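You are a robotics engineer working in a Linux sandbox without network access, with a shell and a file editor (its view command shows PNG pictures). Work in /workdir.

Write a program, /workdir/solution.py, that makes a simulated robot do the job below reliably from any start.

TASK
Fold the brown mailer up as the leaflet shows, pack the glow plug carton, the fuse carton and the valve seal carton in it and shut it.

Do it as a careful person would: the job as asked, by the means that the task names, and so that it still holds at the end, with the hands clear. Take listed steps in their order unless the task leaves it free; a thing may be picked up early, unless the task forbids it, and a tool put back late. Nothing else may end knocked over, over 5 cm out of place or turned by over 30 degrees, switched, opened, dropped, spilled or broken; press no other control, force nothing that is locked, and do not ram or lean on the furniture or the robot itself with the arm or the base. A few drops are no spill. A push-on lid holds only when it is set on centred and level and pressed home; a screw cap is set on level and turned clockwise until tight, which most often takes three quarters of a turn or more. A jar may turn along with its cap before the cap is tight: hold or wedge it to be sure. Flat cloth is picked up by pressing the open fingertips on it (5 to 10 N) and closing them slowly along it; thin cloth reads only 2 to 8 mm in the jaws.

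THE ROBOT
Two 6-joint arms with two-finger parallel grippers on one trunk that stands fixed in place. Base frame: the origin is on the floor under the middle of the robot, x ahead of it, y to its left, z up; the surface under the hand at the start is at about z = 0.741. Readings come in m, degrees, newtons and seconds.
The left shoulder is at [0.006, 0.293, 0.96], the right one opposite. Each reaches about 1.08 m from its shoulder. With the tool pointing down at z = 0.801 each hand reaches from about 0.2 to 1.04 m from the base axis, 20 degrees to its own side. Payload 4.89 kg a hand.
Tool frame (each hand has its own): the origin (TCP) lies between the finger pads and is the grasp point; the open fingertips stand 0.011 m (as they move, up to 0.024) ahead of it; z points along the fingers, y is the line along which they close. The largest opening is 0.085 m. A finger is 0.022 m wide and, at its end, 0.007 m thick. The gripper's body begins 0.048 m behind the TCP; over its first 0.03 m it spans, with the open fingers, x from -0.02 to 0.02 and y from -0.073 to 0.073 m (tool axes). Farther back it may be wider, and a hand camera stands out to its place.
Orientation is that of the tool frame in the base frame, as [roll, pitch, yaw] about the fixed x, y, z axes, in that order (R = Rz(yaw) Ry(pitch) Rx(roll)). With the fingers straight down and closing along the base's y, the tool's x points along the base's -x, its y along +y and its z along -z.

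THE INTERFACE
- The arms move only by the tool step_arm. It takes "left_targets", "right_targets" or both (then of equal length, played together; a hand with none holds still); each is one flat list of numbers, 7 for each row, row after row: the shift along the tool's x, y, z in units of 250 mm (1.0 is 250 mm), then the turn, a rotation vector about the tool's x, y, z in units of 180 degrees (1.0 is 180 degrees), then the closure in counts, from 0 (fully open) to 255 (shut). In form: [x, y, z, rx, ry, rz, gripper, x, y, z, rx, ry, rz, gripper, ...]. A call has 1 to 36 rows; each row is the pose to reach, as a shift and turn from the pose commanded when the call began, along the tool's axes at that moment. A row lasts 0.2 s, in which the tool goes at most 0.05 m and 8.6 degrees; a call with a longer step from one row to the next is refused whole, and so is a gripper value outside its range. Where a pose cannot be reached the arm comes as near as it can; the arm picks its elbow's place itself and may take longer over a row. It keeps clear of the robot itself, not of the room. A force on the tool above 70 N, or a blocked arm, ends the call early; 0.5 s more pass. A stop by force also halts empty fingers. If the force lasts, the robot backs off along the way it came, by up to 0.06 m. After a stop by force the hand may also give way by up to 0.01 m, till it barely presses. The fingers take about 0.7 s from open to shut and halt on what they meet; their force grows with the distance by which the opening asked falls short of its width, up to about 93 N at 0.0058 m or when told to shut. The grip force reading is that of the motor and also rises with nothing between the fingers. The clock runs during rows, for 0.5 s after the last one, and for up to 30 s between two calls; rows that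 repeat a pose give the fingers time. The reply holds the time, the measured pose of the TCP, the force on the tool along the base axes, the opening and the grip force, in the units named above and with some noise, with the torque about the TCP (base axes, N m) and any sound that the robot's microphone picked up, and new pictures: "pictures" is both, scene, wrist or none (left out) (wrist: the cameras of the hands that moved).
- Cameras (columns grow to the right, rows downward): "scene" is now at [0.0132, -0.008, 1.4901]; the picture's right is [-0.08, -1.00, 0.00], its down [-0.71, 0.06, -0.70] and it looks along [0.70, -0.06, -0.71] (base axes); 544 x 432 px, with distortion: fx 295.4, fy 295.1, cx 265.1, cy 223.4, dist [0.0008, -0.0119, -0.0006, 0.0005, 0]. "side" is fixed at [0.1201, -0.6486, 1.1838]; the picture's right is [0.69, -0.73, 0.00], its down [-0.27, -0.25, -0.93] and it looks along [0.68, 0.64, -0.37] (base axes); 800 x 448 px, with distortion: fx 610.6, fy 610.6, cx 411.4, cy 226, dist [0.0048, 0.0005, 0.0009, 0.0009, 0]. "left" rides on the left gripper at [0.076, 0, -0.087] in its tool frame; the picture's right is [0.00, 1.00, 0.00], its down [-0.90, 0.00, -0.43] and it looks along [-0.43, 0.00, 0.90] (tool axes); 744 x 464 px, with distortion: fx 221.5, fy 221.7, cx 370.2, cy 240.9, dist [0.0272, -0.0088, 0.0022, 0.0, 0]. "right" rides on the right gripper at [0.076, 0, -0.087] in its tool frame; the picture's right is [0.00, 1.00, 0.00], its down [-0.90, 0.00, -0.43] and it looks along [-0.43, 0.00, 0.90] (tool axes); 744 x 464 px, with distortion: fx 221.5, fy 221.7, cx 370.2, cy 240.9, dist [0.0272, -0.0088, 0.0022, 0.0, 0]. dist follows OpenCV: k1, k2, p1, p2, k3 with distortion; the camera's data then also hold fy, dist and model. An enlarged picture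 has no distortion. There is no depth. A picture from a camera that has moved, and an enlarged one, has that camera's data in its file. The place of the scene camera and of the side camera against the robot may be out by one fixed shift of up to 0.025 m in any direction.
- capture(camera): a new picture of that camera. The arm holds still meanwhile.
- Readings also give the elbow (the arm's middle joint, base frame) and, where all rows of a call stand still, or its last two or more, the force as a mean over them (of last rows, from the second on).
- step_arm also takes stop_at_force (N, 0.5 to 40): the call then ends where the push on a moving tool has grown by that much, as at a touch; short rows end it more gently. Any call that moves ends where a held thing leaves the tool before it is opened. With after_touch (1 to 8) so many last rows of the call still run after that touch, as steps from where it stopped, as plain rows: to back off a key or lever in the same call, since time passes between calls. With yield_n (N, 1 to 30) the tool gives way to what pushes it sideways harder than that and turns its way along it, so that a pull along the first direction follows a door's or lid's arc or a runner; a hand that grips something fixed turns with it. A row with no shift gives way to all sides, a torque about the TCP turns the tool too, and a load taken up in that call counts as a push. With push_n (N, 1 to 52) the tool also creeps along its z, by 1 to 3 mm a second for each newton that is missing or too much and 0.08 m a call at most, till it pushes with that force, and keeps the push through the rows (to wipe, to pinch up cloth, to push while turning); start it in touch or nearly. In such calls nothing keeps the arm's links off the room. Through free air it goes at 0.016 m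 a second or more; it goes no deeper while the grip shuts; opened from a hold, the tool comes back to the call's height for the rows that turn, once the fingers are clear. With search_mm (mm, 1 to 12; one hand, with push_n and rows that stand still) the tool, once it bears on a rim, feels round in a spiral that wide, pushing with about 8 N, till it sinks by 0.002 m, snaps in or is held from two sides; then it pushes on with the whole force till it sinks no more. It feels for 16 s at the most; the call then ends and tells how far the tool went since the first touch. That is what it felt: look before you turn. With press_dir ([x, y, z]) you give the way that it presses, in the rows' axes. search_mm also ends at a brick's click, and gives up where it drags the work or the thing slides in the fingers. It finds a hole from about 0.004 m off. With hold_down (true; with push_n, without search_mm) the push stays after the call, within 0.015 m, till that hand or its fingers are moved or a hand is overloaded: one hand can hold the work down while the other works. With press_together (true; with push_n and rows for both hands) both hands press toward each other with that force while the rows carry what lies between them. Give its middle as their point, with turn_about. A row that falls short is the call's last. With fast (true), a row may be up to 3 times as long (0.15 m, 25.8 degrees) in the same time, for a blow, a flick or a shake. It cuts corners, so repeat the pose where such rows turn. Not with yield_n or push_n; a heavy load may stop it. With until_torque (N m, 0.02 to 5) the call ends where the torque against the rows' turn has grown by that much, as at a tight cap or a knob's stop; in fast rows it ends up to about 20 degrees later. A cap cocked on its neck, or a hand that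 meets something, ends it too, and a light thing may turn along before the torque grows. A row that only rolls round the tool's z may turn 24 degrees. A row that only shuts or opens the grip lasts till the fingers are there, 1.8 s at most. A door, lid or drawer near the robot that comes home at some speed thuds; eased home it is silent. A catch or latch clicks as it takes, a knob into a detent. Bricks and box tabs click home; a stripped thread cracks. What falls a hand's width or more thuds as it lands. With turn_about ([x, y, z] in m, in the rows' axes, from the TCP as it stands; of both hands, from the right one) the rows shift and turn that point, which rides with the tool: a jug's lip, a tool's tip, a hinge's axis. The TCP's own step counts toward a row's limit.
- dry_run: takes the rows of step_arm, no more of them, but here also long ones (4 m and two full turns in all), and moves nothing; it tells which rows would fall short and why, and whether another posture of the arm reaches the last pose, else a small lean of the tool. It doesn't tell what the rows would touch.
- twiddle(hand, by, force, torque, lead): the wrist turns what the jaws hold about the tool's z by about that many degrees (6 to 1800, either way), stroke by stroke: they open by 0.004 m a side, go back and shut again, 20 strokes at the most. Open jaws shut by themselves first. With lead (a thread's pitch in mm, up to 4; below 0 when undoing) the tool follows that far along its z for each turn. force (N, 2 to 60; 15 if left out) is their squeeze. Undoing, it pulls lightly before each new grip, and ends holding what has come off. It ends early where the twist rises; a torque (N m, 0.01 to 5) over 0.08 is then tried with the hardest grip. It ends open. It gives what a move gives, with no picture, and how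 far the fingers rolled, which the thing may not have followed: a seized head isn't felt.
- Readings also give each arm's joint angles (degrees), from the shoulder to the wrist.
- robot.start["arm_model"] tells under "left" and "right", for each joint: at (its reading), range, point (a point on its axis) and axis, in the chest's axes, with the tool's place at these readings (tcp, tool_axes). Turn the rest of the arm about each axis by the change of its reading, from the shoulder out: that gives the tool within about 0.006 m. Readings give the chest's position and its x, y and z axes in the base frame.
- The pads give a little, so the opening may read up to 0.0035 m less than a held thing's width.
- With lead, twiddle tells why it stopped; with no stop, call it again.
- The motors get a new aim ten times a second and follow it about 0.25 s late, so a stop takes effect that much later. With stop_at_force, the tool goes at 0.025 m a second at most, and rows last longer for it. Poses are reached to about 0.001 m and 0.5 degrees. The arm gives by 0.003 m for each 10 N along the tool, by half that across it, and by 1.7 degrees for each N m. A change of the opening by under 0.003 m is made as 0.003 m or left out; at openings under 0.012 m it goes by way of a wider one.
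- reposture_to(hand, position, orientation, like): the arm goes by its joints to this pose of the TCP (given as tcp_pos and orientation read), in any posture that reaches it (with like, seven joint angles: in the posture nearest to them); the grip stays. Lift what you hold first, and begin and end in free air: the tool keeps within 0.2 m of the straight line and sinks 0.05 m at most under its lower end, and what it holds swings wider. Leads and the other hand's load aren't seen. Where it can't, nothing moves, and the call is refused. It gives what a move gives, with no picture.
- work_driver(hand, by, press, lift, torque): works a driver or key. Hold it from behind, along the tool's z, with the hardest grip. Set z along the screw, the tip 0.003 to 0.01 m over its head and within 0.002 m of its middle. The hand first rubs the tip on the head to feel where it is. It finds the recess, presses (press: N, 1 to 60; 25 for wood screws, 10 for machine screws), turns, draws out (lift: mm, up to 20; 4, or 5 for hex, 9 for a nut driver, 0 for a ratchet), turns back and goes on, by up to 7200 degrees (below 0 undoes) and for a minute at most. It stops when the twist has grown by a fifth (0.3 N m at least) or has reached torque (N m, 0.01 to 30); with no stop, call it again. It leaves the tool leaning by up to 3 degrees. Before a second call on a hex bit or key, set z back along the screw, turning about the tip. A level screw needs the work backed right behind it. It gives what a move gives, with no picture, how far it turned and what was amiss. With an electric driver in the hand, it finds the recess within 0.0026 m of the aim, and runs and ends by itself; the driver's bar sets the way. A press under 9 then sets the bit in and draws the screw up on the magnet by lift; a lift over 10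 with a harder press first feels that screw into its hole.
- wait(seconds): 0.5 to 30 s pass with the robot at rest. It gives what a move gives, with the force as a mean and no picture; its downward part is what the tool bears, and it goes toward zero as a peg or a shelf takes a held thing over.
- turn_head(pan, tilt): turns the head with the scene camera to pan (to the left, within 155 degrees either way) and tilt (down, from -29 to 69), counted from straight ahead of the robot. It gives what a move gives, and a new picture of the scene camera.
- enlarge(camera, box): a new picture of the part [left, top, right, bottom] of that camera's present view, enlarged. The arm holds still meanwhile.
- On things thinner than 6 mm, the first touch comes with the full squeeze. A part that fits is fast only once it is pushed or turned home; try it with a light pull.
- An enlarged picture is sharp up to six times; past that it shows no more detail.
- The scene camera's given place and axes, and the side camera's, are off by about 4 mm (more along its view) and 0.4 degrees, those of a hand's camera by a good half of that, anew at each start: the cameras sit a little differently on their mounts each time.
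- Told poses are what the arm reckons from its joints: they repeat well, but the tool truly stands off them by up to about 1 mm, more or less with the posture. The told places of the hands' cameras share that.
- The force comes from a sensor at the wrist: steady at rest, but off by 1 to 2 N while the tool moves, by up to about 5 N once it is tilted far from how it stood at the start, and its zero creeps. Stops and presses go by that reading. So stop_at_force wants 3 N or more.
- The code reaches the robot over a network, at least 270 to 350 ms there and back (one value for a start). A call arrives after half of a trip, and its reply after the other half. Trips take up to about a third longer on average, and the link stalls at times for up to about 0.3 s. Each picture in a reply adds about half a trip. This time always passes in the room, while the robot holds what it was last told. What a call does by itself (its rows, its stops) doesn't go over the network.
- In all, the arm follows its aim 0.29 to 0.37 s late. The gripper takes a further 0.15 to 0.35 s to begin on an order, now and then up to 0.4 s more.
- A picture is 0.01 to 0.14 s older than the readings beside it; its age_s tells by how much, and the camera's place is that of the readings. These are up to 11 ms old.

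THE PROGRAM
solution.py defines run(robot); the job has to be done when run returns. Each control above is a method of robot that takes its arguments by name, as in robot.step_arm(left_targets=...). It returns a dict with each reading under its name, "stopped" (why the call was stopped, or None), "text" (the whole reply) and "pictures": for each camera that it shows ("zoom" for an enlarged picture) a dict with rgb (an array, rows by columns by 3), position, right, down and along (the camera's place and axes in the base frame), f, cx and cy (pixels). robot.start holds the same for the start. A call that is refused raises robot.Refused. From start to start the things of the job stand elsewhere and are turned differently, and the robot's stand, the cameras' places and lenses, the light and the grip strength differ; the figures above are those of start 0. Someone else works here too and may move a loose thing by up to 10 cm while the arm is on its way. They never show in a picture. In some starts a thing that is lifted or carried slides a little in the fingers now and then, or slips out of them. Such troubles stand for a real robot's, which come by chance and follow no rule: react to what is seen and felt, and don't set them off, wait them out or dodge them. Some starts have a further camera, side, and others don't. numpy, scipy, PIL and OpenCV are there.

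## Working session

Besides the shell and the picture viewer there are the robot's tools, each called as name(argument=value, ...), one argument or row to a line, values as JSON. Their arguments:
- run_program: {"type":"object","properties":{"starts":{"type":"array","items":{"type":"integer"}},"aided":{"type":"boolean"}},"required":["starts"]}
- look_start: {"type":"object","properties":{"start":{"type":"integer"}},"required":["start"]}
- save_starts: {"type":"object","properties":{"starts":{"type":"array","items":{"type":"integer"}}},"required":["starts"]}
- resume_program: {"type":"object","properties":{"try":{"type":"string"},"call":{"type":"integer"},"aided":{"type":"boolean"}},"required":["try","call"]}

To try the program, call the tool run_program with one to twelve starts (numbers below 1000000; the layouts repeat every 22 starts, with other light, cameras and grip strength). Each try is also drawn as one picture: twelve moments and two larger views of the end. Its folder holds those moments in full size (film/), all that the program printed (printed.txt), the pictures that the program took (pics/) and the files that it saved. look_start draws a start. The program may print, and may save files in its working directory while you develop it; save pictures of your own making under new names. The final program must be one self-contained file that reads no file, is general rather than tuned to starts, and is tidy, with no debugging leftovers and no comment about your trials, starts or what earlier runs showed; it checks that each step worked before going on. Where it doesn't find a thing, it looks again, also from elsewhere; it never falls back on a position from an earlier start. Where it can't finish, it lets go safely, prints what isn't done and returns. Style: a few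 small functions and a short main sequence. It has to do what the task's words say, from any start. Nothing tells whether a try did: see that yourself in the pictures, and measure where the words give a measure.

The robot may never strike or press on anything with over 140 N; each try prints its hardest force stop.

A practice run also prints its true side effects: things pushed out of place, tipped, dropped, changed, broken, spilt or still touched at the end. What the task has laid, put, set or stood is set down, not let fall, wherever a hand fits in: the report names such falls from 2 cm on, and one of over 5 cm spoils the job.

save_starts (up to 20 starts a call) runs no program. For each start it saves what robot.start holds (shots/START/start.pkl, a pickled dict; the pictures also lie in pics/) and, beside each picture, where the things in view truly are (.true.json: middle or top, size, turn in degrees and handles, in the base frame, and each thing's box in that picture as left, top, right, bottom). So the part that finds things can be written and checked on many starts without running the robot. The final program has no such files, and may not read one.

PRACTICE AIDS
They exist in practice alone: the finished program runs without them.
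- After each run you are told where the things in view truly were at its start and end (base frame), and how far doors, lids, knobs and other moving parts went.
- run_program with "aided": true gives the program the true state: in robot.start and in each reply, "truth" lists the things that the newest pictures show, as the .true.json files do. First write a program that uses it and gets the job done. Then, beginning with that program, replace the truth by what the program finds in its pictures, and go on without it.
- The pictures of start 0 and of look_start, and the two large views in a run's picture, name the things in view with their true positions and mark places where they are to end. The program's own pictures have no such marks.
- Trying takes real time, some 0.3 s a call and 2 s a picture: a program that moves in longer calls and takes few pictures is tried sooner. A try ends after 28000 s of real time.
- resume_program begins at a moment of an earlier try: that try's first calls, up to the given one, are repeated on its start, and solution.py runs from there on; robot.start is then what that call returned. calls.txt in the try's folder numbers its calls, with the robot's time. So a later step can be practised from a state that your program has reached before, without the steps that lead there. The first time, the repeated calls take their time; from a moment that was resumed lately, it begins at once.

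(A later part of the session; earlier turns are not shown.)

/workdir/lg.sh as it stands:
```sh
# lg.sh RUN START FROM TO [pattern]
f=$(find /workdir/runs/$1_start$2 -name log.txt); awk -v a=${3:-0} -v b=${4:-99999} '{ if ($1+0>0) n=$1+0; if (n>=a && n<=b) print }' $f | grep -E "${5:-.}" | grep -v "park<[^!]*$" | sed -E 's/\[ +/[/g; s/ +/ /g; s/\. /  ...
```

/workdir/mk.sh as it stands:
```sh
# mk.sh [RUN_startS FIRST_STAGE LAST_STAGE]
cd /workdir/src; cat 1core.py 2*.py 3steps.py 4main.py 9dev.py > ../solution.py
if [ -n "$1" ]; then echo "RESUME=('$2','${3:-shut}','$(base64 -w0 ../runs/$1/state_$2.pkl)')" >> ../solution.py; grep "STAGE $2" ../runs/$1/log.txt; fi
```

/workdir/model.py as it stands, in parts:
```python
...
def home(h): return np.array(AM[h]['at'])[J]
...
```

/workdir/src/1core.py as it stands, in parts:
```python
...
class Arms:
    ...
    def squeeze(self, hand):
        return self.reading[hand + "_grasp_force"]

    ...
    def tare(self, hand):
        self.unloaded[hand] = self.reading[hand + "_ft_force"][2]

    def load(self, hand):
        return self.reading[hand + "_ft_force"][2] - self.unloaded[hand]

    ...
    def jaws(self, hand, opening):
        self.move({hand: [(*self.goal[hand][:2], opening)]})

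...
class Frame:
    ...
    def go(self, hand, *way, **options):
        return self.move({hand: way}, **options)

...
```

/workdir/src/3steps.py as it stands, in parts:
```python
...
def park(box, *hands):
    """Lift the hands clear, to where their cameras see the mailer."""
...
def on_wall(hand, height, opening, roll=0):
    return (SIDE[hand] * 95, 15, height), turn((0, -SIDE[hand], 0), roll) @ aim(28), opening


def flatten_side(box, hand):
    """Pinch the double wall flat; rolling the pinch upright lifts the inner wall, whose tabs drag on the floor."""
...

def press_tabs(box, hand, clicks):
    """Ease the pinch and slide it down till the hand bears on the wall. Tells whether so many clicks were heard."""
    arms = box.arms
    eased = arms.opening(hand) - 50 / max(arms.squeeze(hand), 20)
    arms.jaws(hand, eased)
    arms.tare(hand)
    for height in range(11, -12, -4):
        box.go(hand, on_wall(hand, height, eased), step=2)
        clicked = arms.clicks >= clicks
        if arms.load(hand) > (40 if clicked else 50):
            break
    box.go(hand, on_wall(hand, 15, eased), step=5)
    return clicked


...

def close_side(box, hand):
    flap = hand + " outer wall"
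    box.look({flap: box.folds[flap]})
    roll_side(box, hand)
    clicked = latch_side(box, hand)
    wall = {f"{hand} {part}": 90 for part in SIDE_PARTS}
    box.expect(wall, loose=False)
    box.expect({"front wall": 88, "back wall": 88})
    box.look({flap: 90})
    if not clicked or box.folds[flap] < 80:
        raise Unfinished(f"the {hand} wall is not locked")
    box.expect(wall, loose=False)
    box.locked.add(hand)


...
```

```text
truly, parts that move: brown mailer left front ear turns from 90 (shut) to 0 (open) degrees: -0 at the start, -6.6 to 149.3 on the way, 89.5 at the end; brown mailer left inner wall turns from 90 (shut) to 0 (open) degrees: 0 at the start, 0 to 111.4 on the way, 91.4 at the end; brown mailer left wall top turns from 90 (shut) to 0 (open) degrees: 0 at the start, -0.1 to 96.4 on the way, 88 at the end; brown mailer left outer wall turns from 90 (shut) to 0 (open) degrees: -0 at the start, -0 to 90.5 on the way, 89.6 at the end; brown mailer front wall turns from 90 (shut) to 0 (open) degrees: 0 at the start, -3.9 to 139 on the way, 89.4 at the end; brown mailer left back ear turns from 90 (shut) to 0 (open) degrees: 0 at the start, -24.7 to 149.1 on the way, 89.5 at the end; brown mailer right front ear turns from 90 (shut) to 0 (open) degrees: -0 at the start, -6.6 to 150.2 on the way, 89.5 at the end; brown mailer back wall turns from 90 (shut) to 0 (open) degrees: -0 at the start, -0.7 to 146.1 on the way, 90.9 at the end
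shut 559 [1.  1.  0.6] tf=84

start 300025: the program ran to its end; ended at 994 s after 494 calls; force stops 0; side effects: none; picture: runs/104_start300025/film.png
truly, at the start (base frame, m): brown mailer middle [0.723, 0.068, 0.749], turned -90.0 degrees; glow plug carton middle [0.931, 0.284, 0.757], turned 4.0 degrees; brown mailer inside top [0.727, 0.068, 0.75], turned -90.0 degrees; fuse carton middle [0.776, -0.338, 0.755], turned -60.0 degrees; valve seal carton middle [0.628, -0.256, 0.756], turned -49.0 degrees; brown mailer left front ear middle [0.634, 0.188, 0.749], turned to -0.0 degrees (shut 90.0, open 0.0); brown mailer left inner wall middle [0.724, 0.276, 0.749], turned to 0.0 degrees (shut 90.0, open 0.0); brown mailer left wall top middle [0.723, 0.239, 0.749], turned to 0.0 degrees (shut 90.0, open 0.0); brown mailer left outer wall middle [0.723, 0.201, 0.749], turned to -0.0 degrees (shut 90.0, open 0.0); brown mailer right front ear middle [0.632, -0.052, 0.749], turned to -0.0 degrees (shut 90.0, open 0.0); brown mailer right inner wall middle [0.722, -0.14, 0.749], turned to 0.0 degrees (shut 90.0, open 0.0); brown mailer right wall top middle [0.722, -0.103, 0.749], turned to 0.0 degrees (shut 90.0, open 0.0); brown mailer front wall middle [0.632, 0.068, 0.749], turned to 0.0 degrees (shut 90.0, open 0.0); brown mailer right outer wall middle [0.722, -0.065, 0.749], turned to -0.0 degrees (shut 90.0, open 0.0); brown mailer left back ear middle [0.813, 0.188, 0.749], turned to 0.0 degrees (shut 90.0, open 0.0); brown mailer right back ear middle [0.812, -0.053, 0.749], turned to 0.0 degrees (shut 90.0, open 0.0)
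truly, at the end (base frame, m): brown mailer middle [0.672, 0.171, 0.749], turned -90.0 degrees; glow plug carton middle [0.711, 0.184, 0.76], turned -90.0 degrees; brown mailer inside top [0.676, 0.171, 0.75], turned -90.0 degrees; fuse carton middle [0.674, 0.13, 0.758], turned -89.0 degrees; valve seal carton middle [0.663, 0.211, 0.759], turned 0.0 degrees; brown mailer left wall top middle [0.672, 0.266, 0.818], turned to 85.4 degrees (shut 90.0, open 0.0); brown mailer right wall top middle [0.672, 0.075, 0.818], turned to 90.1 degrees (shut 90.0, open 0.0); brown mailer left front ear middle [0.64, 0.266, 0.782], turned to 89.5 degrees (shut 90.0, open 0.0); brown mailer right front ear middle [0.64, 0.075, 0.782], turned to 89.5 degrees (shut 90.0, open 0.0); brown mailer left outer wall middle [0.672, 0.269, 0.784], turned to 89.6 degrees (shut 90.0, open 0.0); brown mailer right outer wall middle [0.672, 0.072, 0.784], turned to 89.6 degrees (shut 90.0, open 0.0); brown mailer left inner wall middle [0.672, 0.262, 0.784], turned to 94.0 degrees (shut 90.0, open 0.0); brown mailer left lid wing middle [0.674, 0.255, 0.79], turned to 95.0 degrees (shut 90.0, open 0.0); brown mailer right inner wall middle [0.672, 0.079, 0.784], turned to 89.3 degrees (shut 90.0, open 0.0); brown mailer right lid wing middle [0.674, 0.086, 0.79], turned to 94.8 degrees (shut 90.0, open 0.0); brown mailer left back ear middle [0.703, 0.266, 0.782], turned to 89.5 degrees (shut 90.0, open 0.0)
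truly, parts that move: brown mailer left front ear turns from 90 (shut) to 0 (open) degrees: -0 at the start, -0.5 to 152.2 on the way, 89.5 at the end; brown mailer left inner wall turns from 90 (shut) to 0 (open) degrees: 0 at the start, 0 to 116 on the way, 94 at the end; brown mailer left wall top turns from 90 (shut) to 0 (open) degrees: 0 at the start, 0 to 89 on the way, 85.4 at the end; brown mailer left outer wall turns from 90 (shut) to 0 (open) degrees: -0 at the start, -0 to 90.4 on the way, 89.6 at the end; brown mailer right front ear turns from 90 (shut) to 0 (open) degrees: -0 at the start, -0.5 to 151.7 on the way, 89.5 at the end; brown mailer right inner wall turns from 90 (shut) to 0 (open) degrees: 0 at the start, 0 to 117.6 on the way, 89.3 at the end; brown mailer right wall top turns from 90 (shut) to 0 (open) degrees: 0 at the start, 0 to 92.6 on the way, 90.1 at the end; brown mailer front wall turns from 90 (shut) to 0 (open) degrees: 0 at the start, -3.8 to 134.4 on the way, 89.3 at the end
shut 494 [1.3 1.1 0.5]

start 300026: the program ran to its end; ended at 1012 s after 510 calls; force stops 0; side effects: none; picture: runs/104_start300026/film.png
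truly, at the start (base frame, m): brown mailer middle [0.759, -0.114, 0.737], turned -104.0 degrees; glow plug carton middle [0.75, 0.249, 0.744], turned -100.0 degrees; brown mailer inside top [0.762, -0.115, 0.738], turned -104.0 degrees; fuse carton middle [0.71, -0.464, 0.743], turned 113.0 degrees; valve seal carton middle [0.843, -0.417, 0.744], turned 62.0 degrees; brown mailer right inner wall middle [0.707, -0.316, 0.737], turned to 0.0 degrees (shut 90.0, open 0.0); brown mailer left front ear middle [0.701, 0.024, 0.737], turned to -0.0 degrees (shut 90.0, open 0.0); brown mailer right wall top middle [0.716, -0.28, 0.737], turned to 0.0 degrees (shut 90.0, open 0.0); brown mailer front wall middle [0.671, -0.092, 0.737], turned to 0.0 degrees (shut 90.0, open 0.0); brown mailer right front ear middle [0.642, -0.209, 0.737], turned to -0.0 degrees (shut 90.0, open 0.0); brown mailer right outer wall middle [0.726, -0.243, 0.737], turned to -0.0 degrees (shut 90.0, open 0.0); brown mailer left outer wall middle [0.791, 0.014, 0.737], turned to -0.0 degrees (shut 90.0, open 0.0); brown mailer left wall top middle [0.801, 0.051, 0.737], turned to 0.0 degrees (shut 90.0, open 0.0); brown mailer left inner wall middle [0.81, 0.087, 0.737], turned to 0.0 degrees (shut 90.0, open 0.0); brown mailer right back ear middle [0.816, -0.253, 0.737], turned to 0.0 degrees (shut 90.0, open 0.0); brown mailer left back ear middle [0.875, -0.02, 0.737], turned to 0.0 degrees (shut 90.0, open 0.0)
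truly, at the end (base frame, m): brown mailer middle [0.682, 0.164, 0.737], turned -91.0 degrees; glow plug carton middle [0.721, 0.172, 0.747], turned -91.0 degrees; brown mailer inside top [0.686, 0.164, 0.738], turned -91.0 degrees; fuse carton middle [0.681, 0.128, 0.746], turned 89.0 degrees; valve seal carton middle [0.677, 0.208, 0.747], turned -1.0 degrees; brown mailer left wall top middle [0.683, 0.259, 0.806], turned to 90.7 degrees (shut 90.0, open 0.0); brown mailer right wall top middle [0.681, 0.069, 0.807], turned to 80.2 degrees (shut 90.0, open 0.0); brown mailer left front ear middle [0.652, 0.259, 0.77], turned to 89.5 degrees (shut 90.0, open 0.0); brown mailer left outer wall middle [0.683, 0.262, 0.772], turned to 89.6 degrees (shut 90.0, open 0.0); brown mailer right front ear middle [0.65, 0.069, 0.77], turned to 89.5 degrees (shut 90.0, open 0.0); brown mailer right outer wall middle [0.681, 0.065, 0.772], turned to 89.7 degrees (shut 90.0, open 0.0); brown mailer left inner wall middle [0.683, 0.255, 0.772], turned to 88.7 degrees (shut 90.0, open 0.0); brown mailer left lid wing middle [0.685, 0.248, 0.778], turned to 95.9 degrees (shut 90.0, open 0.0); brown mailer right inner wall middle [0.681, 0.072, 0.773], turned to 99.1 degrees (shut 90.0, open 0.0); brown mailer right lid wing middle [0.683, 0.079, 0.778], turned to 95.2 degrees (shut 90.0, open 0.0); brown mailer left back ear middle [0.714, 0.259, 0.77], turned to 89.5 degrees (shut 90.0, open 0.0)
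truly, parts that move: brown mailer right inner wall turns from 90 (shut) to 0 (open) degrees: 0 at the start, 0 to 118.2 on the way, 99.1 at the end; brown mailer left front ear turns from 90 (shut) to 0 (open) degrees: -0 at the start, -0 to 153.1 on the way, 89.5 at the end; brown mailer right wall top turns from 90 (shut) to 0 (open) degrees: 0 at the start, 0 to 82.5 on the way, 80.2 at the end; brown mailer front wall turns from 90 (shut) to 0 (open) degrees: 0 at the start, -3.7 to 133.2 on the way, 89.4 at the end; brown mailer right front ear turns from 90 (shut) to 0 (open) degrees: -0 at the start, -0 to 150.1 on the way, 89.5 at the end; brown mailer right outer wall turns from 90 (shut) to 0 (open) degrees: -0 at the start, -0 to 90.4 on the way, 89.7 at the end; brown mailer left outer wall turns from 90 (shut) to 0 (open) degrees: -0 at the start, -0 to 90.4 on the way, 89.6 at the end; brown mailer left wall top turns from 90 (shut) to 0 (open) degrees: 0 at the start, 0 to 94.3 on the way, 90.7 at the end
shut 510 [1.4 2.2 0.6]

start 300027: the program ran to its end; ended at 1110 s after 550 calls; force stops 0; side effects: none; picture: runs/104_start300027/film.png
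truly, at the start (base frame, m): brown mailer middle [0.729, 0.082, 0.744], turned -78.0 degrees; glow plug carton middle [0.885, 0.375, 0.751], turned -20.0 degrees; brown mailer inside top [0.733, 0.083, 0.746], turned -78.0 degrees; fuse carton middle [0.663, -0.216, 0.751], turned 168.0 degrees; valve seal carton middle [0.932, -0.108, 0.751], turned -174.0 degrees; brown mailer left inner wall middle [0.686, 0.286, 0.744], turned to 0.0 degrees (shut 90.0, open 0.0); brown mailer left front ear middle [0.617, 0.181, 0.744], turned to -0.0 degrees (shut 90.0, open 0.0); brown mailer left wall top middle [0.694, 0.249, 0.744], turned to 0.0 degrees (shut 90.0, open 0.0); brown mailer left outer wall middle [0.702, 0.212, 0.744], turned to -0.0 degrees (shut 90.0, open 0.0); brown mailer right front ear middle [0.666, -0.054, 0.744], turned to -0.0 degrees (shut 90.0, open 0.0); brown mailer left back ear middle [0.792, 0.218, 0.744], turned to 0.0 degrees (shut 90.0, open 0.0); brown mailer front wall middle [0.64, 0.063, 0.744], turned to 0.0 degrees (shut 90.0, open 0.0); brown mailer right inner wall middle [0.772, -0.122, 0.744], turned to 0.0 degrees (shut 90.0, open 0.0); brown mailer right wall top middle [0.764, -0.085, 0.744], turned to 0.0 degrees (shut 90.0, open 0.0); brown mailer right outer wall middle [0.756, -0.048, 0.744], turned to -0.0 degrees (shut 90.0, open 0.0); brown mailer back wall middle [0.818, 0.101, 0.744], turned to -0.0 degrees (shut 90.0, open 0.0)
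truly, at the end (base frame, m): brown mailer middle [0.697, 0.172, 0.744], turned -90.0 degrees; glow plug carton middle [0.735, 0.182, 0.754], turned -90.0 degrees; brown mailer inside top [0.701, 0.172, 0.746], turned -90.0 degrees; fuse carton middle [0.696, 0.135, 0.754], turned 90.0 degrees; valve seal carton middle [0.686, 0.216, 0.754], turned -180.0 degrees; brown mailer left wall top middle [0.696, 0.267, 0.813], turned to 91.3 degrees (shut 90.0, open 0.0); brown mailer right wall top middle [0.697, 0.077, 0.813], turned to 91.8 degrees (shut 90.0, open 0.0); brown mailer left front ear middle [0.664, 0.267, 0.778], turned to 89.5 degrees (shut 90.0, open 0.0); brown mailer left outer wall middle [0.696, 0.27, 0.779], turned to 89.6 degrees (shut 90.0, open 0.0); brown mailer right front ear middle [0.665, 0.076, 0.778], turned to 89.5 degrees (shut 90.0, open 0.0); brown mailer right outer wall middle [0.697, 0.073, 0.779], turned to 89.6 degrees (shut 90.0, open 0.0); brown mailer left inner wall middle [0.696, 0.263, 0.779], turned to 88.1 degrees (shut 90.0, open 0.0); brown mailer left lid wing middle [0.698, 0.255, 0.786], turned to 97.4 degrees (shut 90.0, open 0.0); brown mailer right inner wall middle [0.697, 0.08, 0.779], turned to 87.6 degrees (shut 90.0, open 0.0); brown mailer right lid wing middle [0.699, 0.087, 0.786], turned to 95.5 degrees (shut 90.0, open 0.0); brown mailer left back ear middle [0.727, 0.267, 0.777], turned to 89.5 degrees (shut 90.0, open 0.0)
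truly, parts that move: brown mailer left inner wall turns from 90 (shut) to 0 (open) degrees: 0 at the start, 0 to 113.9 on the way, 88.1 at the end; brown mailer left front ear turns from 90 (shut) to 0 (open) degrees: -0 at the start, -0 to 150.7 on the way, 89.5 at the end; brown mailer left wall top turns from 90 (shut) to 0 (open) degrees: 0 at the start, 0 to 94.8 on the way, 91.3 at the end; brown mailer left outer wall turns from 90 (shut) to 0 (open) degrees: -0 at the start, -0 to 90.3 on the way, 89.6 at the end; brown mailer right front ear turns from 90 (shut) to 0 (open) degrees: -0 at the start, -0 to 152.6 on the way, 89.5 at the end; brown mailer left back ear turns from 90 (shut) to 0 (open) degrees: 0 at the start, -19.7 to 152.5 on the way, 89.5 at the end; brown mailer front wall turns from 90 (shut) to 0 (open) degrees: 0 at the start, -3.6 to 130.2 on the way, 89.3 at the end; brown mailer right inner wall turns from 90 (shut) to 0 (open) degrees: 0 at the start, 0 to 101.6 on the way, 87.6 at the end
shut 550 [1.6 2.  0.4] tf=83

start 300028: the program ran to its end; ended at 1160 s after 564 calls; force stops 0; side effects: none; picture: runs/104_start300028/film.png
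truly, at the start (base frame, m): brown mailer middle [0.868, 0.075, 0.741], turned 60.0 degrees; glow plug carton middle [0.846, 0.332, 0.748], turned -77.0 degrees; brown mailer inside top [0.864, 0.077, 0.742], turned 60.0 degrees; fuse carton middle [0.764, -0.259, 0.748], turned -75.0 degrees; valve seal carton middle [0.956, -0.307, 0.748], turned -37.0 degrees; brown mailer tuck flap middle [0.637, 0.208, 0.741], turned to -0.0 degrees (shut 90.0, open 0.0); brown mailer lid middle [0.711, 0.166, 0.741], turned to -0.0 degrees (shut 90.0, open 0.0); brown mailer left lid wing middle [0.655, 0.068, 0.741], turned to 0.0 degrees (shut 90.0, open 0.0); brown mailer right lid wing middle [0.768, 0.263, 0.741], turned to 0.0 degrees (shut 90.0, open 0.0); brown mailer left inner wall middle [0.764, -0.105, 0.741], turned to 0.0 degrees (shut 90.0, open 0.0); brown mailer back wall middle [0.789, 0.121, 0.741], turned to -0.0 degrees (shut 90.0, open 0.0); brown mailer left wall top middle [0.782, -0.073, 0.741], turned to 0.0 degrees (shut 90.0, open 0.0); brown mailer left back ear middle [0.73, 0.016, 0.741], turned to 0.0 degrees (shut 90.0, open 0.0); brown mailer right back ear middle [0.85, 0.224, 0.741], turned to 0.0 degrees (shut 90.0, open 0.0); brown mailer left outer wall middle [0.801, -0.04, 0.741], turned to -0.0 degrees (shut 90.0, open 0.0)
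truly, at the end (base frame, m): brown mailer middle [0.712, 0.177, 0.741], turned -90.0 degrees; glow plug carton middle [0.751, 0.186, 0.751], turned -90.0 degrees; brown mailer inside top [0.716, 0.177, 0.742], turned -90.0 degrees; fuse carton middle [0.71, 0.139, 0.751], turned -90.0 degrees; valve seal carton middle [0.704, 0.218, 0.751], turned 0.0 degrees; brown mailer left wall top middle [0.712, 0.272, 0.81], turned to 90.7 degrees (shut 90.0, open 0.0); brown mailer right wall top middle [0.712, 0.082, 0.81], turned to 89.8 degrees (shut 90.0, open 0.0); brown mailer left front ear middle [0.68, 0.272, 0.774], turned to 89.5 degrees (shut 90.0, open 0.0); brown mailer right front ear middle [0.681, 0.082, 0.774], turned to 89.5 degrees (shut 90.0, open 0.0); brown mailer left outer wall middle [0.712, 0.276, 0.776], turned to 89.6 degrees (shut 90.0, open 0.0); brown mailer right outer wall middle [0.712, 0.079, 0.776], turned to 89.6 degrees (shut 90.0, open 0.0); brown mailer left inner wall middle [0.712, 0.269, 0.776], turned to 88.7 degrees (shut 90.0, open 0.0); brown mailer left lid wing middle [0.713, 0.262, 0.782], turned to 95.0 degrees (shut 90.0, open 0.0); brown mailer right inner wall middle [0.712, 0.086, 0.776], turned to 89.6 degrees (shut 90.0, open 0.0); brown mailer right lid wing middle [0.714, 0.094, 0.782], turned to 98.7 degrees (shut 90.0, open 0.0); brown mailer left back ear middle [0.742, 0.272, 0.774], turned to 89.5 degrees (shut 90.0, open 0.0)
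truly, parts that move: brown mailer tuck flap turns from 90 (shut) to 0 (open) degrees: -0 at the start, -0.2 to 114.7 on the way, 88.1 at the end; brown mailer lid turns from 90 (shut) to 0 (open) degrees: -0 at the start, -21.8 to 91.5 on the way, 91.5 at the end; brown mailer left lid wing turns from 90 (shut) to 0 (open) degrees: 0 at the start, -0.3 to 167.9 on the way, 95 at the end; brown mailer right lid wing turns from 90 (shut) to 0 (open) degrees: 0 at the start, 0 to 168.6 on the way, 98.7 at the end; brown mailer left inner wall turns from 90 (shut) to 0 (open) degrees: 0 at the start, 0 to 115.7 on the way, 88.7 at the end; brown mailer back wall turns from 90 (shut) to 0 (open) degrees: -0 at the start, -0.6 to 144.6 on the way, 90.9 at the end; brown mailer left wall top turns from 90 (shut) to 0 (open) degrees: 0 at the start, 0 to 94.5 on the way, 90.7 at the end; brown mailer left back ear turns from 90 (shut) to 0 (open) degrees: 0 at the start, -20.8 to 152.4 on the way, 89.5 at the end
shut 564 [1.8 1.9 1. ]

start 300029: the program ran to its end; ended at 932 s after 472 calls; force stops 0; side effects: none; picture: runs/104_start300029/film.png
truly, at the start (base frame, m): brown mailer middle [0.763, -0.166, 0.744], turned -86.0 degrees; glow plug carton middle [0.783, 0.22, 0.752], turned 109.0 degrees; brown mailer inside top [0.767, -0.166, 0.746], turned -86.0 degrees; fuse carton middle [0.9, -0.389, 0.751], turned 21.0 degrees; valve seal carton middle [0.72, -0.479, 0.752], turned -54.0 degrees; brown mailer right front ear middle [0.681, -0.292, 0.744], turned to -0.0 degrees (shut 90.0, open 0.0); brown mailer right inner wall middle [0.776, -0.374, 0.744], turned to 0.0 degrees (shut 90.0, open 0.0); brown mailer right wall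 top middle [0.774, -0.337, 0.744], turned to 0.0 degrees (shut 90.0, open 0.0); brown mailer front wall middle [0.673, -0.172, 0.744], turned to 0.0 degrees (shut 90.0, open 0.0); brown mailer right outer wall middle [0.772, -0.299, 0.744], turned to -0.0 degrees (shut 90.0, open 0.0); brown mailer left front ear middle [0.666, -0.052, 0.744], turned to -0.0 degrees (shut 90.0, open 0.0); brown mailer left inner wall middle [0.75, 0.041, 0.744], turned to 0.0 degrees (shut 90.0, open 0.0); brown mailer left wall top middle [0.752, 0.004, 0.744], turned to 0.0 degrees (shut 90.0, open 0.0); brown mailer left outer wall middle [0.755, -0.034, 0.744], turned to -0.0 degrees (shut 90.0, open 0.0); brown mailer right back ear middle [0.86, -0.28, 0.744], turned to 0.0 degrees (shut 90.0, open 0.0)
truly, at the end (base frame, m): brown mailer middle [0.716, 0.165, 0.744], turned -91.0 degrees; glow plug carton middle [0.756, 0.178, 0.755], turned 89.0 degrees; brown mailer inside top [0.72, 0.165, 0.746], turned -91.0 degrees; fuse carton middle [0.715, 0.127, 0.754], turned 90.0 degrees; valve seal carton middle [0.709, 0.21, 0.755], turned 0.0 degrees; brown mailer left wall top middle [0.717, 0.26, 0.814], turned to 84.2 degrees (shut 90.0, open 0.0); brown mailer right wall top middle [0.715, 0.07, 0.813], turned to 91.0 degrees (shut 90.0, open 0.0); brown mailer left front ear middle [0.685, 0.26, 0.778], turned to 89.5 degrees (shut 90.0, open 0.0); brown mailer right front ear middle [0.684, 0.07, 0.778], turned to 89.5 degrees (shut 90.0, open 0.0); brown mailer left outer wall middle [0.717, 0.264, 0.779], turned to 89.6 degrees (shut 90.0, open 0.0); brown mailer right outer wall middle [0.715, 0.066, 0.779], turned to 89.6 degrees (shut 90.0, open 0.0); brown mailer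 left inner wall middle [0.717, 0.256, 0.78], turned to 95.2 degrees (shut 90.0, open 0.0); brown mailer left lid wing middle [0.719, 0.25, 0.786], turned to 95.3 degrees (shut 90.0, open 0.0); brown mailer right inner wall middle [0.715, 0.074, 0.779], turned to 88.4 degrees (shut 90.0, open 0.0); brown mailer right lid wing middle [0.717, 0.081, 0.786], turned to 96.4 degrees (shut 90.0, open 0.0); brown mailer left back ear middle [0.748, 0.26, 0.777], turned to 89.5 degrees (shut 90.0, open 0.0)
truly, parts that move: brown mailer right front ear turns from 90 (shut) to 0 (open) degrees: -0 at the start, -0 to 148.4 on the way, 89.5 at the end; brown mailer right inner wall turns from 90 (shut) to 0 (open) degrees: 0 at the start, 0 to 113.3 on the way, 88.4 at the end; brown mailer right wall top turns from 90 (shut) to 0 (open) degrees: 0 at the start, 0 to 94.7 on the way, 91 at the end; brown mailer front wall turns from 90 (shut) to 0 (open) degrees: 0 at the start, -3.9 to 130.3 on the way, 89.3 at the end; brown mailer right outer wall turns from 90 (shut) to 0 (open) degrees: -0 at the start, -0 to 91.3 on the way, 89.6 at the end; brown mailer left front ear turns from 90 (shut) to 0 (open) degrees: -0 at the start, -0 to 147.8 on the way, 89.5 at the end; brown mailer left inner wall turns from 90 (shut) to 0 (open) degrees: 0 at the start, 0 to 112 on the way, 95.2 at the end; brown mailer left wall top turns from 90 (shut) to 0 (open) degrees: 0 at the start, 0 to 87.1 on the way, 84.2 at the end
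shut 472 [1.7 2.5 0.6] tf=83

start 300030: the program ran to its end; ended at 1188 s after 565 calls; force stops 0; side effects: none; picture: runs/104_start300030/film.png
truly, at the start (base frame, m): brown mailer middle [0.81, -0.209, 0.738], turned 135.0 degrees; glow plug carton middle [0.834, 0.135, 0.746], turned -128.0 degrees; brown mailer inside top [0.807, -0.212, 0.739], turned 135.0 degrees; fuse carton middle [0.796, -0.557, 0.745], turned -92.0 degrees; valve seal carton middle [1.021, -0.54, 0.745], turned 58.0 degrees; brown mailer tuck flap middle [0.622, -0.397, 0.738], turned to -0.0 degrees (shut 90.0, open 0.0); brown mailer right lid wing middle [0.603, -0.257, 0.738], turned to 0.0 degrees (shut 90.0, open 0.0); brown mailer lid middle [0.683, -0.336, 0.738], turned to -0.0 degrees (shut 90.0, open 0.0); brown mailer left lid wing middle [0.763, -0.416, 0.738], turned to 0.0 degrees (shut 90.0, open 0.0); brown mailer right back ear middle [0.662, -0.187, 0.738], turned to 0.0 degrees (shut 90.0, open 0.0); brown mailer back wall middle [0.746, -0.273, 0.738], turned to -0.0 degrees (shut 90.0, open 0.0); brown mailer right inner wall middle [0.663, -0.062, 0.738], turned to 0.0 degrees (shut 90.0, open 0.0); brown mailer right wall top middle [0.689, -0.088, 0.738], turned to -0.0 degrees (shut 90.0, open 0.0); brown mailer right outer wall middle [0.716, -0.115, 0.738], turned to -0.0 degrees (shut 90.0, open 0.0); brown mailer left back ear middle [0.832, -0.357, 0.738], turned to 0.0 degrees (shut 90.0, open 0.0); brown mailer right front ear middle [0.789, -0.06, 0.738], turned to -0.0 degrees (shut 90.0, open 0.0)
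truly, at the end (base frame, m): brown mailer middle [0.773, 0.155, 0.738], turned -90.0 degrees; glow plug carton middle [0.812, 0.169, 0.749], turned 90.0 degrees; brown mailer inside top [0.777, 0.155, 0.739], turned -90.0 degrees; fuse carton middle [0.772, 0.123, 0.748], turned -90.0 degrees; valve seal carton middle [0.763, 0.197, 0.748], turned 0.0 degrees; brown mailer left wall top middle [0.773, 0.25, 0.807], turned to 90.4 degrees (shut 90.0, open 0.0); brown mailer right wall top middle [0.772, 0.06, 0.807], turned to 89.7 degrees (shut 90.0, open 0.0); brown mailer left front ear middle [0.741, 0.25, 0.771], turned to 89.5 degrees (shut 90.0, open 0.0); brown mailer left outer wall middle [0.773, 0.254, 0.773], turned to 89.6 degrees (shut 90.0, open 0.0); brown mailer right front ear middle [0.74, 0.06, 0.771], turned to 89.5 degrees (shut 90.0, open 0.0); brown mailer right outer wall middle [0.772, 0.057, 0.773], turned to 89.6 degrees (shut 90.0, open 0.0); brown mailer left inner wall middle [0.773, 0.246, 0.773], turned to 89.0 degrees (shut 90.0, open 0.0); brown mailer left lid wing middle [0.775, 0.239, 0.779], turned to 96.0 degrees (shut 90.0, open 0.0); brown mailer right inner wall middle [0.772, 0.064, 0.773], turned to 89.8 degrees (shut 90.0, open 0.0); brown mailer right lid wing middle [0.774, 0.071, 0.779], turned to 95.8 degrees (shut 90.0, open 0.0); brown mailer left back ear middle [0.804, 0.25, 0.771], turned to 89.5 degrees (shut 90.0, open 0.0)
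truly, parts that move: brown mailer tuck flap turns from 90 (shut) to 0 (open) degrees: -0 at the start, -0 to 113.6 on the way, 88.1 at the end; brown mailer right lid wing turns from 90 (shut) to 0 (open) degrees: 0 at the start, 0 to 168.9 on the way, 95.8 at the end; brown mailer lid turns from 90 (shut) to 0 (open) degrees: -0 at the start, -22.1 to 91.5 on the way, 91.5 at the end; brown mailer left lid wing turns from 90 (shut) to 0 (open) degrees: 0 at the start, -0.2 to 167.6 on the way, 96 at the end; brown mailer right back ear turns from 90 (shut) to 0 (open) degrees: 0 at the start, -25 to 151.6 on the way, 89.5 at the end; brown mailer back wall turns from 90 (shut) to 0 (open) degrees: -0 at the start, -0.8 to 145.9 on the way, 90.9 at the end; brown mailer right inner wall turns from 90 (shut) to 0 (open) degrees: 0 at the start, 0 to 103.3 on the way, 89.8 at the end; brown mailer right wall top turns from 90 (shut) to 0 (open) degrees: -0 at the start, -0 to 92.9 on the way, 89.7 at the end
shut 565 [1.4 1.6 0.6] l=104

start 300031: the program ran to its end; ended at 1090 s after 529 calls; force stops 0; side effects: none; picture: runs/104_start300031/film.png
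truly, at the start (base frame, m): brown mailer middle [0.74, -0.24, 0.75], turned -109.0 degrees; glow plug carton middle [0.772, 0.214, 0.757], turned 146.0 degrees; brown mailer inside top [0.744, -0.242, 0.751], turned -109.0 degrees; fuse carton middle [0.642, -0.569, 0.757], turned -132.0 degrees; valve seal carton middle [0.81, -0.537, 0.756], turned 123.0 degrees; brown mailer right front ear middle [0.616, -0.325, 0.75], turned to -0.0 degrees (shut 90.0, open 0.0); brown mailer left front ear middle [0.694, -0.098, 0.75], turned to -0.0 degrees (shut 90.0, open 0.0); brown mailer right inner wall middle [0.672, -0.437, 0.75], turned to 0.0 degrees (shut 90.0, open 0.0); brown mailer right wall top middle [0.684, -0.402, 0.75], turned to 0.0 degrees (shut 90.0, open 0.0); brown mailer right outer wall middle [0.697, -0.366, 0.75], turned to -0.0 degrees (shut 90.0, open 0.0); brown mailer left inner wall middle [0.807, -0.044, 0.75], turned to 0.0 degrees (shut 90.0, open 0.0); brown mailer left wall top middle [0.795, -0.079, 0.75], turned to 0.0 degrees (shut 90.0, open 0.0); brown mailer left outer wall middle [0.783, -0.115, 0.75], turned to -0.0 degrees (shut 90.0, open 0.0); brown mailer front wall middle [0.654, -0.211, 0.75], turned to 0.0 degrees (shut 90.0, open 0.0); brown mailer right back ear middle [0.786, -0.383, 0.75], turned to 0.0 degrees (shut 90.0, open 0.0); brown mailer left back ear middle [0.863, -0.156, 0.75], turned to 0.0 degrees (shut 90.0, open 0.0)
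truly, at the end (base frame, m): brown mailer middle [0.699, 0.163, 0.75], turned -91.0 degrees; glow plug carton middle [0.738, 0.174, 0.76], turned 89.0 degrees; brown mailer inside top [0.703, 0.163, 0.751], turned -91.0 degrees; fuse carton middle [0.697, 0.126, 0.76], turned -90.0 degrees; valve seal carton middle [0.692, 0.207, 0.759], turned 179.0 degrees; brown mailer left wall top middle [0.701, 0.258, 0.819], turned to 89.8 degrees (shut 90.0, open 0.0); brown mailer right wall top middle [0.698, 0.068, 0.819], turned to 89.5 degrees (shut 90.0, open 0.0); brown mailer left front ear middle [0.669, 0.259, 0.783], turned to 89.5 degrees (shut 90.0, open 0.0); brown mailer left outer wall middle [0.701, 0.262, 0.785], turned to 89.6 degrees (shut 90.0, open 0.0); brown mailer right front ear middle [0.666, 0.069, 0.783], turned to 89.5 degrees (shut 90.0, open 0.0); brown mailer right outer wall middle [0.698, 0.065, 0.785], turned to 89.6 degrees (shut 90.0, open 0.0); brown mailer left inner wall middle [0.701, 0.255, 0.785], turned to 89.6 degrees (shut 90.0, open 0.0); brown mailer left lid wing middle [0.702, 0.248, 0.791], turned to 94.9 degrees (shut 90.0, open 0.0); brown mailer right inner wall middle [0.698, 0.072, 0.785], turned to 89.9 degrees (shut 90.0, open 0.0); brown mailer right lid wing middle [0.699, 0.078, 0.791], turned to 94.9 degrees (shut 90.0, open 0.0); brown mailer left back ear middle [0.731, 0.258, 0.783], turned to 89.5 degrees (shut 90.0, open 0.0)
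truly, parts that move: brown mailer right front ear turns from 90 (shut) to 0 (open) degrees: -0 at the start, -0.1 to 150.9 on the way, 89.5 at the end; brown mailer left front ear turns from 90 (shut) to 0 (open) degrees: -0 at the start, -0.1 to 151 on the way, 89.5 at the end; brown mailer right inner wall turns from 90 (shut) to 0 (open) degrees: 0 at the start, 0 to 119.2 on the way, 89.9 at the end; brown mailer right wall top turns from 90 (shut) to 0 (open) degrees: 0 at the start, 0 to 93.6 on the way, 89.5 at the end; brown mailer right outer wall turns from 90 (shut) to 0 (open) degrees: -0 at the start, -0 to 90.4 on the way, 89.6 at the end; brown mailer left inner wall turns from 90 (shut) to 0 (open) degrees: 0 at the start, 0 to 118.4 on the way, 89.6 at the end; brown mailer left wall top turns from 90 (shut) to 0 (open) degrees: 0 at the start, 0 to 93.9 on the way, 89.8 at the end; brown mailer left outer wall turns from 90 (shut) to 0 (open) degrees: -0 at the start, -0 to 90.4 on the way, 89.6 at the end
shut 529 [1.6 1.4 0.7] tf=84

start 300032: the program ran to its end; ended at 1024 s after 513 calls; force stops 0; side effects: none; picture: runs/104_start300032/film.png
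truly, at the start (base frame, m): brown mailer middle [0.732, -0.018, 0.734], turned -78.0 degrees; glow plug carton middle [0.792, 0.327, 0.741], turned 47.0 degrees; brown mailer inside top [0.736, -0.017, 0.735], turned -78.0 degrees; fuse carton middle [0.952, -0.18, 0.74], turned -32.0 degrees; valve seal carton middle [0.854, -0.315, 0.741], turned 163.0 degrees; brown mailer left inner wall middle [0.687, 0.185, 0.734], turned to 0.0 degrees (shut 90.0, open 0.0); brown mailer right inner wall middle [0.777, -0.221, 0.734], turned to 0.0 degrees (shut 90.0, open 0.0); brown mailer left wall top middle [0.695, 0.149, 0.734], turned to 0.0 degrees (shut 90.0, open 0.0); brown mailer left front ear middle [0.619, 0.08, 0.734], turned to -0.0 degrees (shut 90.0, open 0.0); brown mailer right front ear middle [0.67, -0.154, 0.734], turned to -0.0 degrees (shut 90.0, open 0.0); brown mailer left outer wall middle [0.704, 0.112, 0.734], turned to -0.0 degrees (shut 90.0, open 0.0); brown mailer right wall top middle [0.769, -0.185, 0.734], turned to 0.0 degrees (shut 90.0, open 0.0); brown mailer right outer wall middle [0.761, -0.148, 0.734], turned to -0.0 degrees (shut 90.0, open 0.0); brown mailer left back ear middle [0.794, 0.119, 0.734], turned to 0.0 degrees (shut 90.0, open 0.0); brown mailer front wall middle [0.643, -0.037, 0.734], turned to 0.0 degrees (shut 90.0, open 0.0); brown mailer right back ear middle [0.845, -0.116, 0.734], turned to 0.0 degrees (shut 90.0, open 0.0)
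truly, at the end (base frame, m): brown mailer middle [0.689, 0.167, 0.734], turned -90.0 degrees; glow plug carton middle [0.727, 0.177, 0.744], turned -90.0 degrees; brown mailer inside top [0.693, 0.167, 0.735], turned -90.0 degrees; fuse carton middle [0.687, 0.131, 0.743], turned -90.0 degrees; valve seal carton middle [0.682, 0.212, 0.744], turned 180.0 degrees; brown mailer left wall top middle [0.689, 0.263, 0.803], turned to 90.7 degrees (shut 90.0, open 0.0); brown mailer right wall top middle [0.688, 0.072, 0.803], turned to 91.2 degrees (shut 90.0, open 0.0); brown mailer left front ear middle [0.657, 0.263, 0.767], turned to 89.5 degrees (shut 90.0, open 0.0); brown mailer left outer wall middle [0.689, 0.266, 0.769], turned to 89.6 degrees (shut 90.0, open 0.0); brown mailer right front ear middle [0.656, 0.072, 0.767], turned to 89.5 degrees (shut 90.0, open 0.0); brown mailer right outer wall middle [0.688, 0.069, 0.769], turned to 89.6 degrees (shut 90.0, open 0.0); brown mailer left inner wall middle [0.689, 0.259, 0.769], turned to 88.7 degrees (shut 90.0, open 0.0); brown mailer left lid wing middle [0.691, 0.252, 0.775], turned to 94.9 degrees (shut 90.0, open 0.0); brown mailer right inner wall middle [0.688, 0.076, 0.769], turned to 88.2 degrees (shut 90.0, open 0.0); brown mailer right lid wing middle [0.69, 0.082, 0.775], turned to 94.9 degrees (shut 90.0, open 0.0); brown mailer left back ear middle [0.72, 0.262, 0.767], turned to 89.5 degrees (shut 90.0, open 0.0)
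truly, parts that move: brown mailer left inner wall turns from 90 (shut) to 0 (open) degrees: 0 at the start, 0 to 110.8 on the way, 88.7 at the end; brown mailer right inner wall turns from 90 (shut) to 0 (open) degrees: 0 at the start, 0 to 111.8 on the way, 88.2 at the end; brown mailer left wall top turns from 90 (shut) to 0 (open) degrees: 0 at the start, 0 to 94.5 on the way, 90.7 at the end; brown mailer left front ear turns from 90 (shut) to 0 (open) degrees: -0 at the start, -0 to 150.1 on the way, 89.5 at the end; brown mailer right front ear turns from 90 (shut) to 0 (open) degrees: -0 at the start, -0 to 148.1 on the way, 89.5 at the end; brown mailer left outer wall turns from 90 (shut) to 0 (open) degrees: -0 at the start, -0 to 90.4 on the way, 89.6 at the end; brown mailer right wall top turns from 90 (shut) to 0 (open) degrees: 0 at the start, 0 to 94.7 on the way, 91.2 at the end; brown mailer right outer wall turns from 90 (shut) to 0 (open) degrees: -0 at the start, -0 to 90.4 on the way, 89.6 at the end
shut 513 [1.7 1.9 0.8] tf=84

start 300010: the program ran to its end; ended at 1015 s after 521 calls; force stops 0; side effects: none; picture: runs/104_start300010/film.png
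truly, at the start (base frame, m): brown mailer middle [0.732, -0.018, 0.734], turned -78.0 degrees; glow plug carton middle [0.792, 0.327, 0.741], turned 47.0 degrees; brown mailer inside top [0.736, -0.017, 0.735], turned -78.0 degrees; fuse carton middle [0.952, -0.18, 0.74], turned -32.0 degrees; valve seal carton middle [0.854, -0.315, 0.741], turned 163.0 degrees; brown mailer left front ear middle [0.619, 0.08, 0.734], turned to -0.0 degrees (shut 90.0, open 0.0); brown mailer left inner wall middle [0.687, 0.185, 0.734], turned to 0.0 degrees (shut 90.0, open 0.0); brown mailer left wall top middle [0.695, 0.149, 0.734], turned to 0.0 degrees (shut 90.0, open 0.0); brown mailer left outer wall middle [0.704, 0.112, 0.734], turned to -0.0 degrees (shut 90.0, open 0.0); brown mailer front wall middle [0.643, -0.037, 0.734], turned to 0.0 degrees (shut 90.0, open 0.0); brown mailer right front ear middle [0.67, -0.154, 0.734], turned to -0.0 degrees (shut 90.0, open 0.0); brown mailer left back ear middle [0.794, 0.119, 0.734], turned to 0.0 degrees (shut 90.0, open 0.0); brown mailer right wall top middle [0.769, -0.185, 0.734], turned to 0.0 degrees (shut 90.0, open 0.0); brown mailer right inner wall middle [0.777, -0.221, 0.734], turned to 0.0 degrees (shut 90.0, open 0.0); brown mailer right outer wall middle [0.761, -0.148, 0.734], turned to -0.0 degrees (shut 90.0, open 0.0); brown mailer back wall middle [0.821, 0.002, 0.734], turned to -0.0 degrees (shut 90.0, open 0.0)
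truly, at the end (base frame, m): brown mailer middle [0.69, 0.163, 0.734], turned -90.0 degrees; glow plug carton middle [0.728, 0.178, 0.744], turned -90.0 degrees; brown mailer inside top [0.694, 0.163, 0.735], turned -90.0 degrees; fuse carton middle [0.689, 0.128, 0.743], turned -90.0 degrees; valve seal carton middle [0.683, 0.208, 0.744], turned -180.0 degrees; brown mailer left wall top middle [0.69, 0.259, 0.803], turned to 90.6 degrees (shut 90.0, open 0.0); brown mailer right wall top middle [0.691, 0.068, 0.803], turned to 87.9 degrees (shut 90.0, open 0.0); brown mailer left front ear middle [0.658, 0.258, 0.767], turned to 89.5 degrees (shut 90.0, open 0.0); brown mailer right front ear middle [0.659, 0.068, 0.767], turned to 89.5 degrees (shut 90.0, open 0.0); brown mailer left outer wall middle [0.69, 0.262, 0.769], turned to 89.6 degrees (shut 90.0, open 0.0); brown mailer right outer wall middle [0.691, 0.065, 0.769], turned to 89.6 degrees (shut 90.0, open 0.0); brown mailer left lid wing middle [0.691, 0.249, 0.775], turned to 93.6 degrees (shut 90.0, open 0.0); brown mailer left inner wall middle [0.69, 0.255, 0.769], turned to 88.8 degrees (shut 90.0, open 0.0); brown mailer right inner wall middle [0.691, 0.072, 0.769], turned to 91.5 degrees (shut 90.0, open 0.0); brown mailer right lid wing middle [0.692, 0.079, 0.775], turned to 94.9 degrees (shut 90.0, open 0.0); brown mailer left back ear middle [0.72, 0.259, 0.766], turned to 89.5 degrees (shut 90.0, open 0.0)
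truly, parts that move: brown mailer left front ear turns from 90 (shut) to 0 (open) degrees: -0 at the start, -0 to 148.7 on the way, 89.5 at the end; brown mailer left inner wall turns from 90 (shut) to 0 (open) degrees: 0 at the start, 0 to 115 on the way, 88.8 at the end; brown mailer left wall top turns from 90 (shut) to 0 (open) degrees: 0 at the start, 0 to 96.6 on the way, 90.6 at the end; brown mailer left outer wall turns from 90 (shut) to 0 (open) degrees: -0 at the start, -0 to 90.4 on the way, 89.6 at the end; brown mailer front wall turns from 90 (shut) to 0 (open) degrees: 0 at the start, -3.7 to 132.7 on the way, 89.3 at the end; brown mailer right front ear turns from 90 (shut) to 0 (open) degrees: -0 at the start, -0 to 149.2 on the way, 89.5 at the end; brown mailer left back ear turns from 90 (shut) to 0 (open) degrees: 0 at the start, -21.1 to 150.3 on the way, 89.5 at the end; brown mailer right wall top turns from 90 (shut) to 0 (open) degrees: 0 at the start, -0.4 to 91.7 on the way, 87.9 at the end
shut 521 [1.4 2.  0.6] tf=84
```

```bash
cd /workdir && sh lg.sh 104 300026 0 9999 "press_tabs|flatten" 120 | sed 's/<<genexpr>//' | head -24; echo;  sh lg.sh 104 300029 0 9999 "press_tabs|flatten" 120 | sed 's/<<genexpr>//'| tail -12; for d in runs/104_*; do echo $(grep -c flatten $d/log.txt); done | tr '\n' ' '
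```

```text
211 464s flatten_side | r [94.7 14.4 25.3] F[-1 1 -2] w25.9 g0.5
212 467s flatten_side | r [94.1 15 27.8] F[4 0 4] w10.4 g39.8
213 469s flatten_side | r [94.6 14.9 26.2] F[2 1 0] w9.2 g39.5
214 471s press_tabs | r [95.4 14.4 23.9] F[1 0 -2] w9.2 g21.3
215 473s press_tabs | r [95.1 14.6 23.5] F[5 -4 22] w9.2 g21.1
216 475s press_tabs | r [95.2 14.7 23.6] F[5 -6 31] w9.2 g20.6
217 476s press_tabs | r [94.9 15 22.6] F[6 -7 36] w9.5 g21.4 !! heard: click, click
218 477s press_tabs | r [94.8 15 22.4] F[8 -9 44] w9.5 g21.7
219 479s press_tabs | r [94.8 15.1 22.3] F[4 -4 9] w9.5 g20.5
246 527s flatten_side | l [-94.1 15.5 25 ] F[1 -1 0] w23.9 g0.8
247 529s flatten_side | l [-94.8 16.4 27.2] F[-6 0 4] w10.1 g40.1
248 531s flatten_side | l [-95 16 25.4] F[-4 0 2] w9.2 g40.1
249 533s press_tabs | l [-95.5 16.5 24.3] F[-3 1 0] w9.2 g4.3
250 535s press_tabs | l [-95.3 16.6 19.3] F[-5 1 12] w9.5 g5.6 !! heard: click, click
251 537s press_tabs | l [-95.1 16.8 15.4] F[-3 2 11] w9.5 g4.8
252 538s press_tabs | l [-94.9 16.6 14.6] F[-5 -1 20] w9.5 g4.9
253 539s press_tabs | l [-94.4 16.4 13.5] F[-4 0 26] w9.5 g5.3
254 541s press_tabs | l [-94.2 16.3 13 ] F[-3 -1 33] w9.5 g4.4
255 542s press_tabs | l [-94.2 16.5 12.6] F[-3 -2 39] w9.5 g4.5
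256 544s press_tabs | l [-95.2 15.5 14.3] F[-4 2 -1] w9.5 g4.4

182 403s press_tabs | r [94.8 14.2 14.8] F[-1 0 -2] w9.5 g5.8
209 451s flatten_side | l [-94.1 14.7 24.7] F[1 0 1] w26.3 g0.8
210 452s flatten_side | l [-94.1 15.6 27.3] F[-5 0 7] w10.1 g47.5
211 454s flatten_side | l [-94.7 15.5 25.1] F[0 1 4] w9.2 g48.0
212 456s press_tabs | l [-94.8 15.1 24.7] F[-2 0 1] w9.2 g23.0
213 459s press_tabs | l [-94.9 15.5 23.8] F[-6 -4 24] w9.5 g23.0
214 460s press_tabs | l [-94.9 15.8 20.9] F[-6 -3 24] w9.5 g23.1
215 461s press_tabs | l [-94.8 16.4 17.1] F[-6 -1 25] w9.5 g23.3 !! heard: click, click
216 463s press_tabs | l [-94.8 16.4 14.5] F[-6 -3 28] w9.5 g23.0
217 464s press_tabs | l [-94.8 16.4 14 ] F[-7 -5 36] w9.5 g23.0
218 465s press_tabs | l [-95 16.6 13.8] F[-8 -5 42] w9.5 g22.9
219 467s press_tabs | l [-94.8 15.6 14.6] F[-3 1 1] w9.5 g23.3
6 9 6 6 6 6 6 6 6 6 6 6 
```

```bash
cd /workdir && cat > tmp/e1.py <<'E'
import re
p='/workdir/src/3steps.py'; s=open(p).read()
a=s.index('def press_tabs'); b=s.index('def close_side(')
s=s[:a]+'''def press_wall(box, hand, opening, force):
    """Slide the jaws down the double wall till the hand bears on its top."""
    box.arms.jaws(hand, opening)
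    box.arms.tare(hand)
    for height in range(11, -12, -4):
        if box.arms.load(hand) < force:
            box.go(hand, on_wall(hand, height, opening), step=2)
    box.go(hand, on_wall(hand, 15, opening), step=5)


def latch_side(box, hand):
    """Work the wall's two tabs into their slots with a light pinch and press them home. Tells whether both clicked."""
    arms = box.arms
    latched = arms.clicks + 2
    for _ in range(6):
        if arms.clicks < latched and flatten_side(box, hand):
            press_wall(box, hand, arms.opening(hand) - 50 / max(arms.squeeze(hand), 20), 45)
    if arms.clicks >= latched:
        press_wall(box, hand, 13, 35)
    opening = 24 if arms.clicks >= latched else 70
    box.go(hand, on_wall(hand, 17, 24), on_wall(hand, 30, opening), step=5)
    box.go(hand, on_wall(hand, 90, opening), step=15)
    park(box, hand)
    return arms.clicks >= latched


'''+s[b:]
open(p,'w').write(s)
E
python3 tmp/e1.py && sh mk.sh 104_start300026 close_sides close_sides;  sh lg.sh 104 300023 0 9999 "press_tabs|flatten" 120 | sed 's/<<genexpr>//' | head -40
```

```text
199 ==== STAGE close_sides
170 376s flatten_side | r [96.3 16.2 23.7] F[-1 0 0] w18.2 g0.7
171 378s flatten_side | l [-100.2 2.1 61 ] F[-1 0 7] w40.9 g0.1 | r [96.1 16.3 24.5] F[1 -1 2] w9.2 g43.9
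172 380s flatten_side | r [96.2 15.9 23.3] F[1 -1 0] w9.2 g43.8
173 382s press_tabs | r [96.4 15.8 23.2] F[1 -1 1] w9.2 g26.2
174 384s press_tabs | r [96.1 16.4 23 ] F[3 -4 25] w9.2 g26.2
175 386s press_tabs | r [95.9 16.8 21.9] F[3 -4 29] w9.6 g26.9 !! heard: click, click
176 387s press_tabs | r [95.9 16.9 21.8] F[2 -4 36] w9.6 g26.7
177 388s press_tabs | r [95.8 17.3 20.3] F[3 -5 41] w9.6 g26.9
178 390s press_tabs | r [95.8 17.3 20.1] F[0 0 11] w9.6 g26.2
205 438s flatten_side | l [-94.4 15.4 23.7] F[1 -1 2] w18.5 g0.9
206 440s flatten_side | l [-95.3 15.4 24.3] F[-3 0 3] w9.6 g43.6
207 442s flatten_side | l [-96.1 15.4 24 ] F[-2 0 2] w9.2 g43.5
208 444s press_tabs | l [-95.5 15.6 23.7] F[-3 0 1] w9.2 g17.3
209 446s press_tabs | l [-95.2 16.3 22.3] F[-4 -2 24] w9.6 g17.4 !! heard: click, click
210 448s press_tabs | l [-94.9 16.5 21.9] F[-5 -3 30] w9.6 g18.4
211 449s press_tabs | l [-94.6 16.9 18.9] F[-6 -2 32] w9.6 g19.2
212 450s press_tabs | l [-94.9 17.2 15.7] F[-4 -3 33] w9.6 g17.3
213 452s press_tabs | l [-94.5 17.2 14.6] F[-7 -5 40] w9.6 g17.7
214 453s press_tabs | l [-94.5 17.3 14 ] F[-5 -5 46] w9.6 g18.3
215 455s press_tabs | l [-95.4 15.7 14.7] F[-3 0 1] w9.6 g17.6
```

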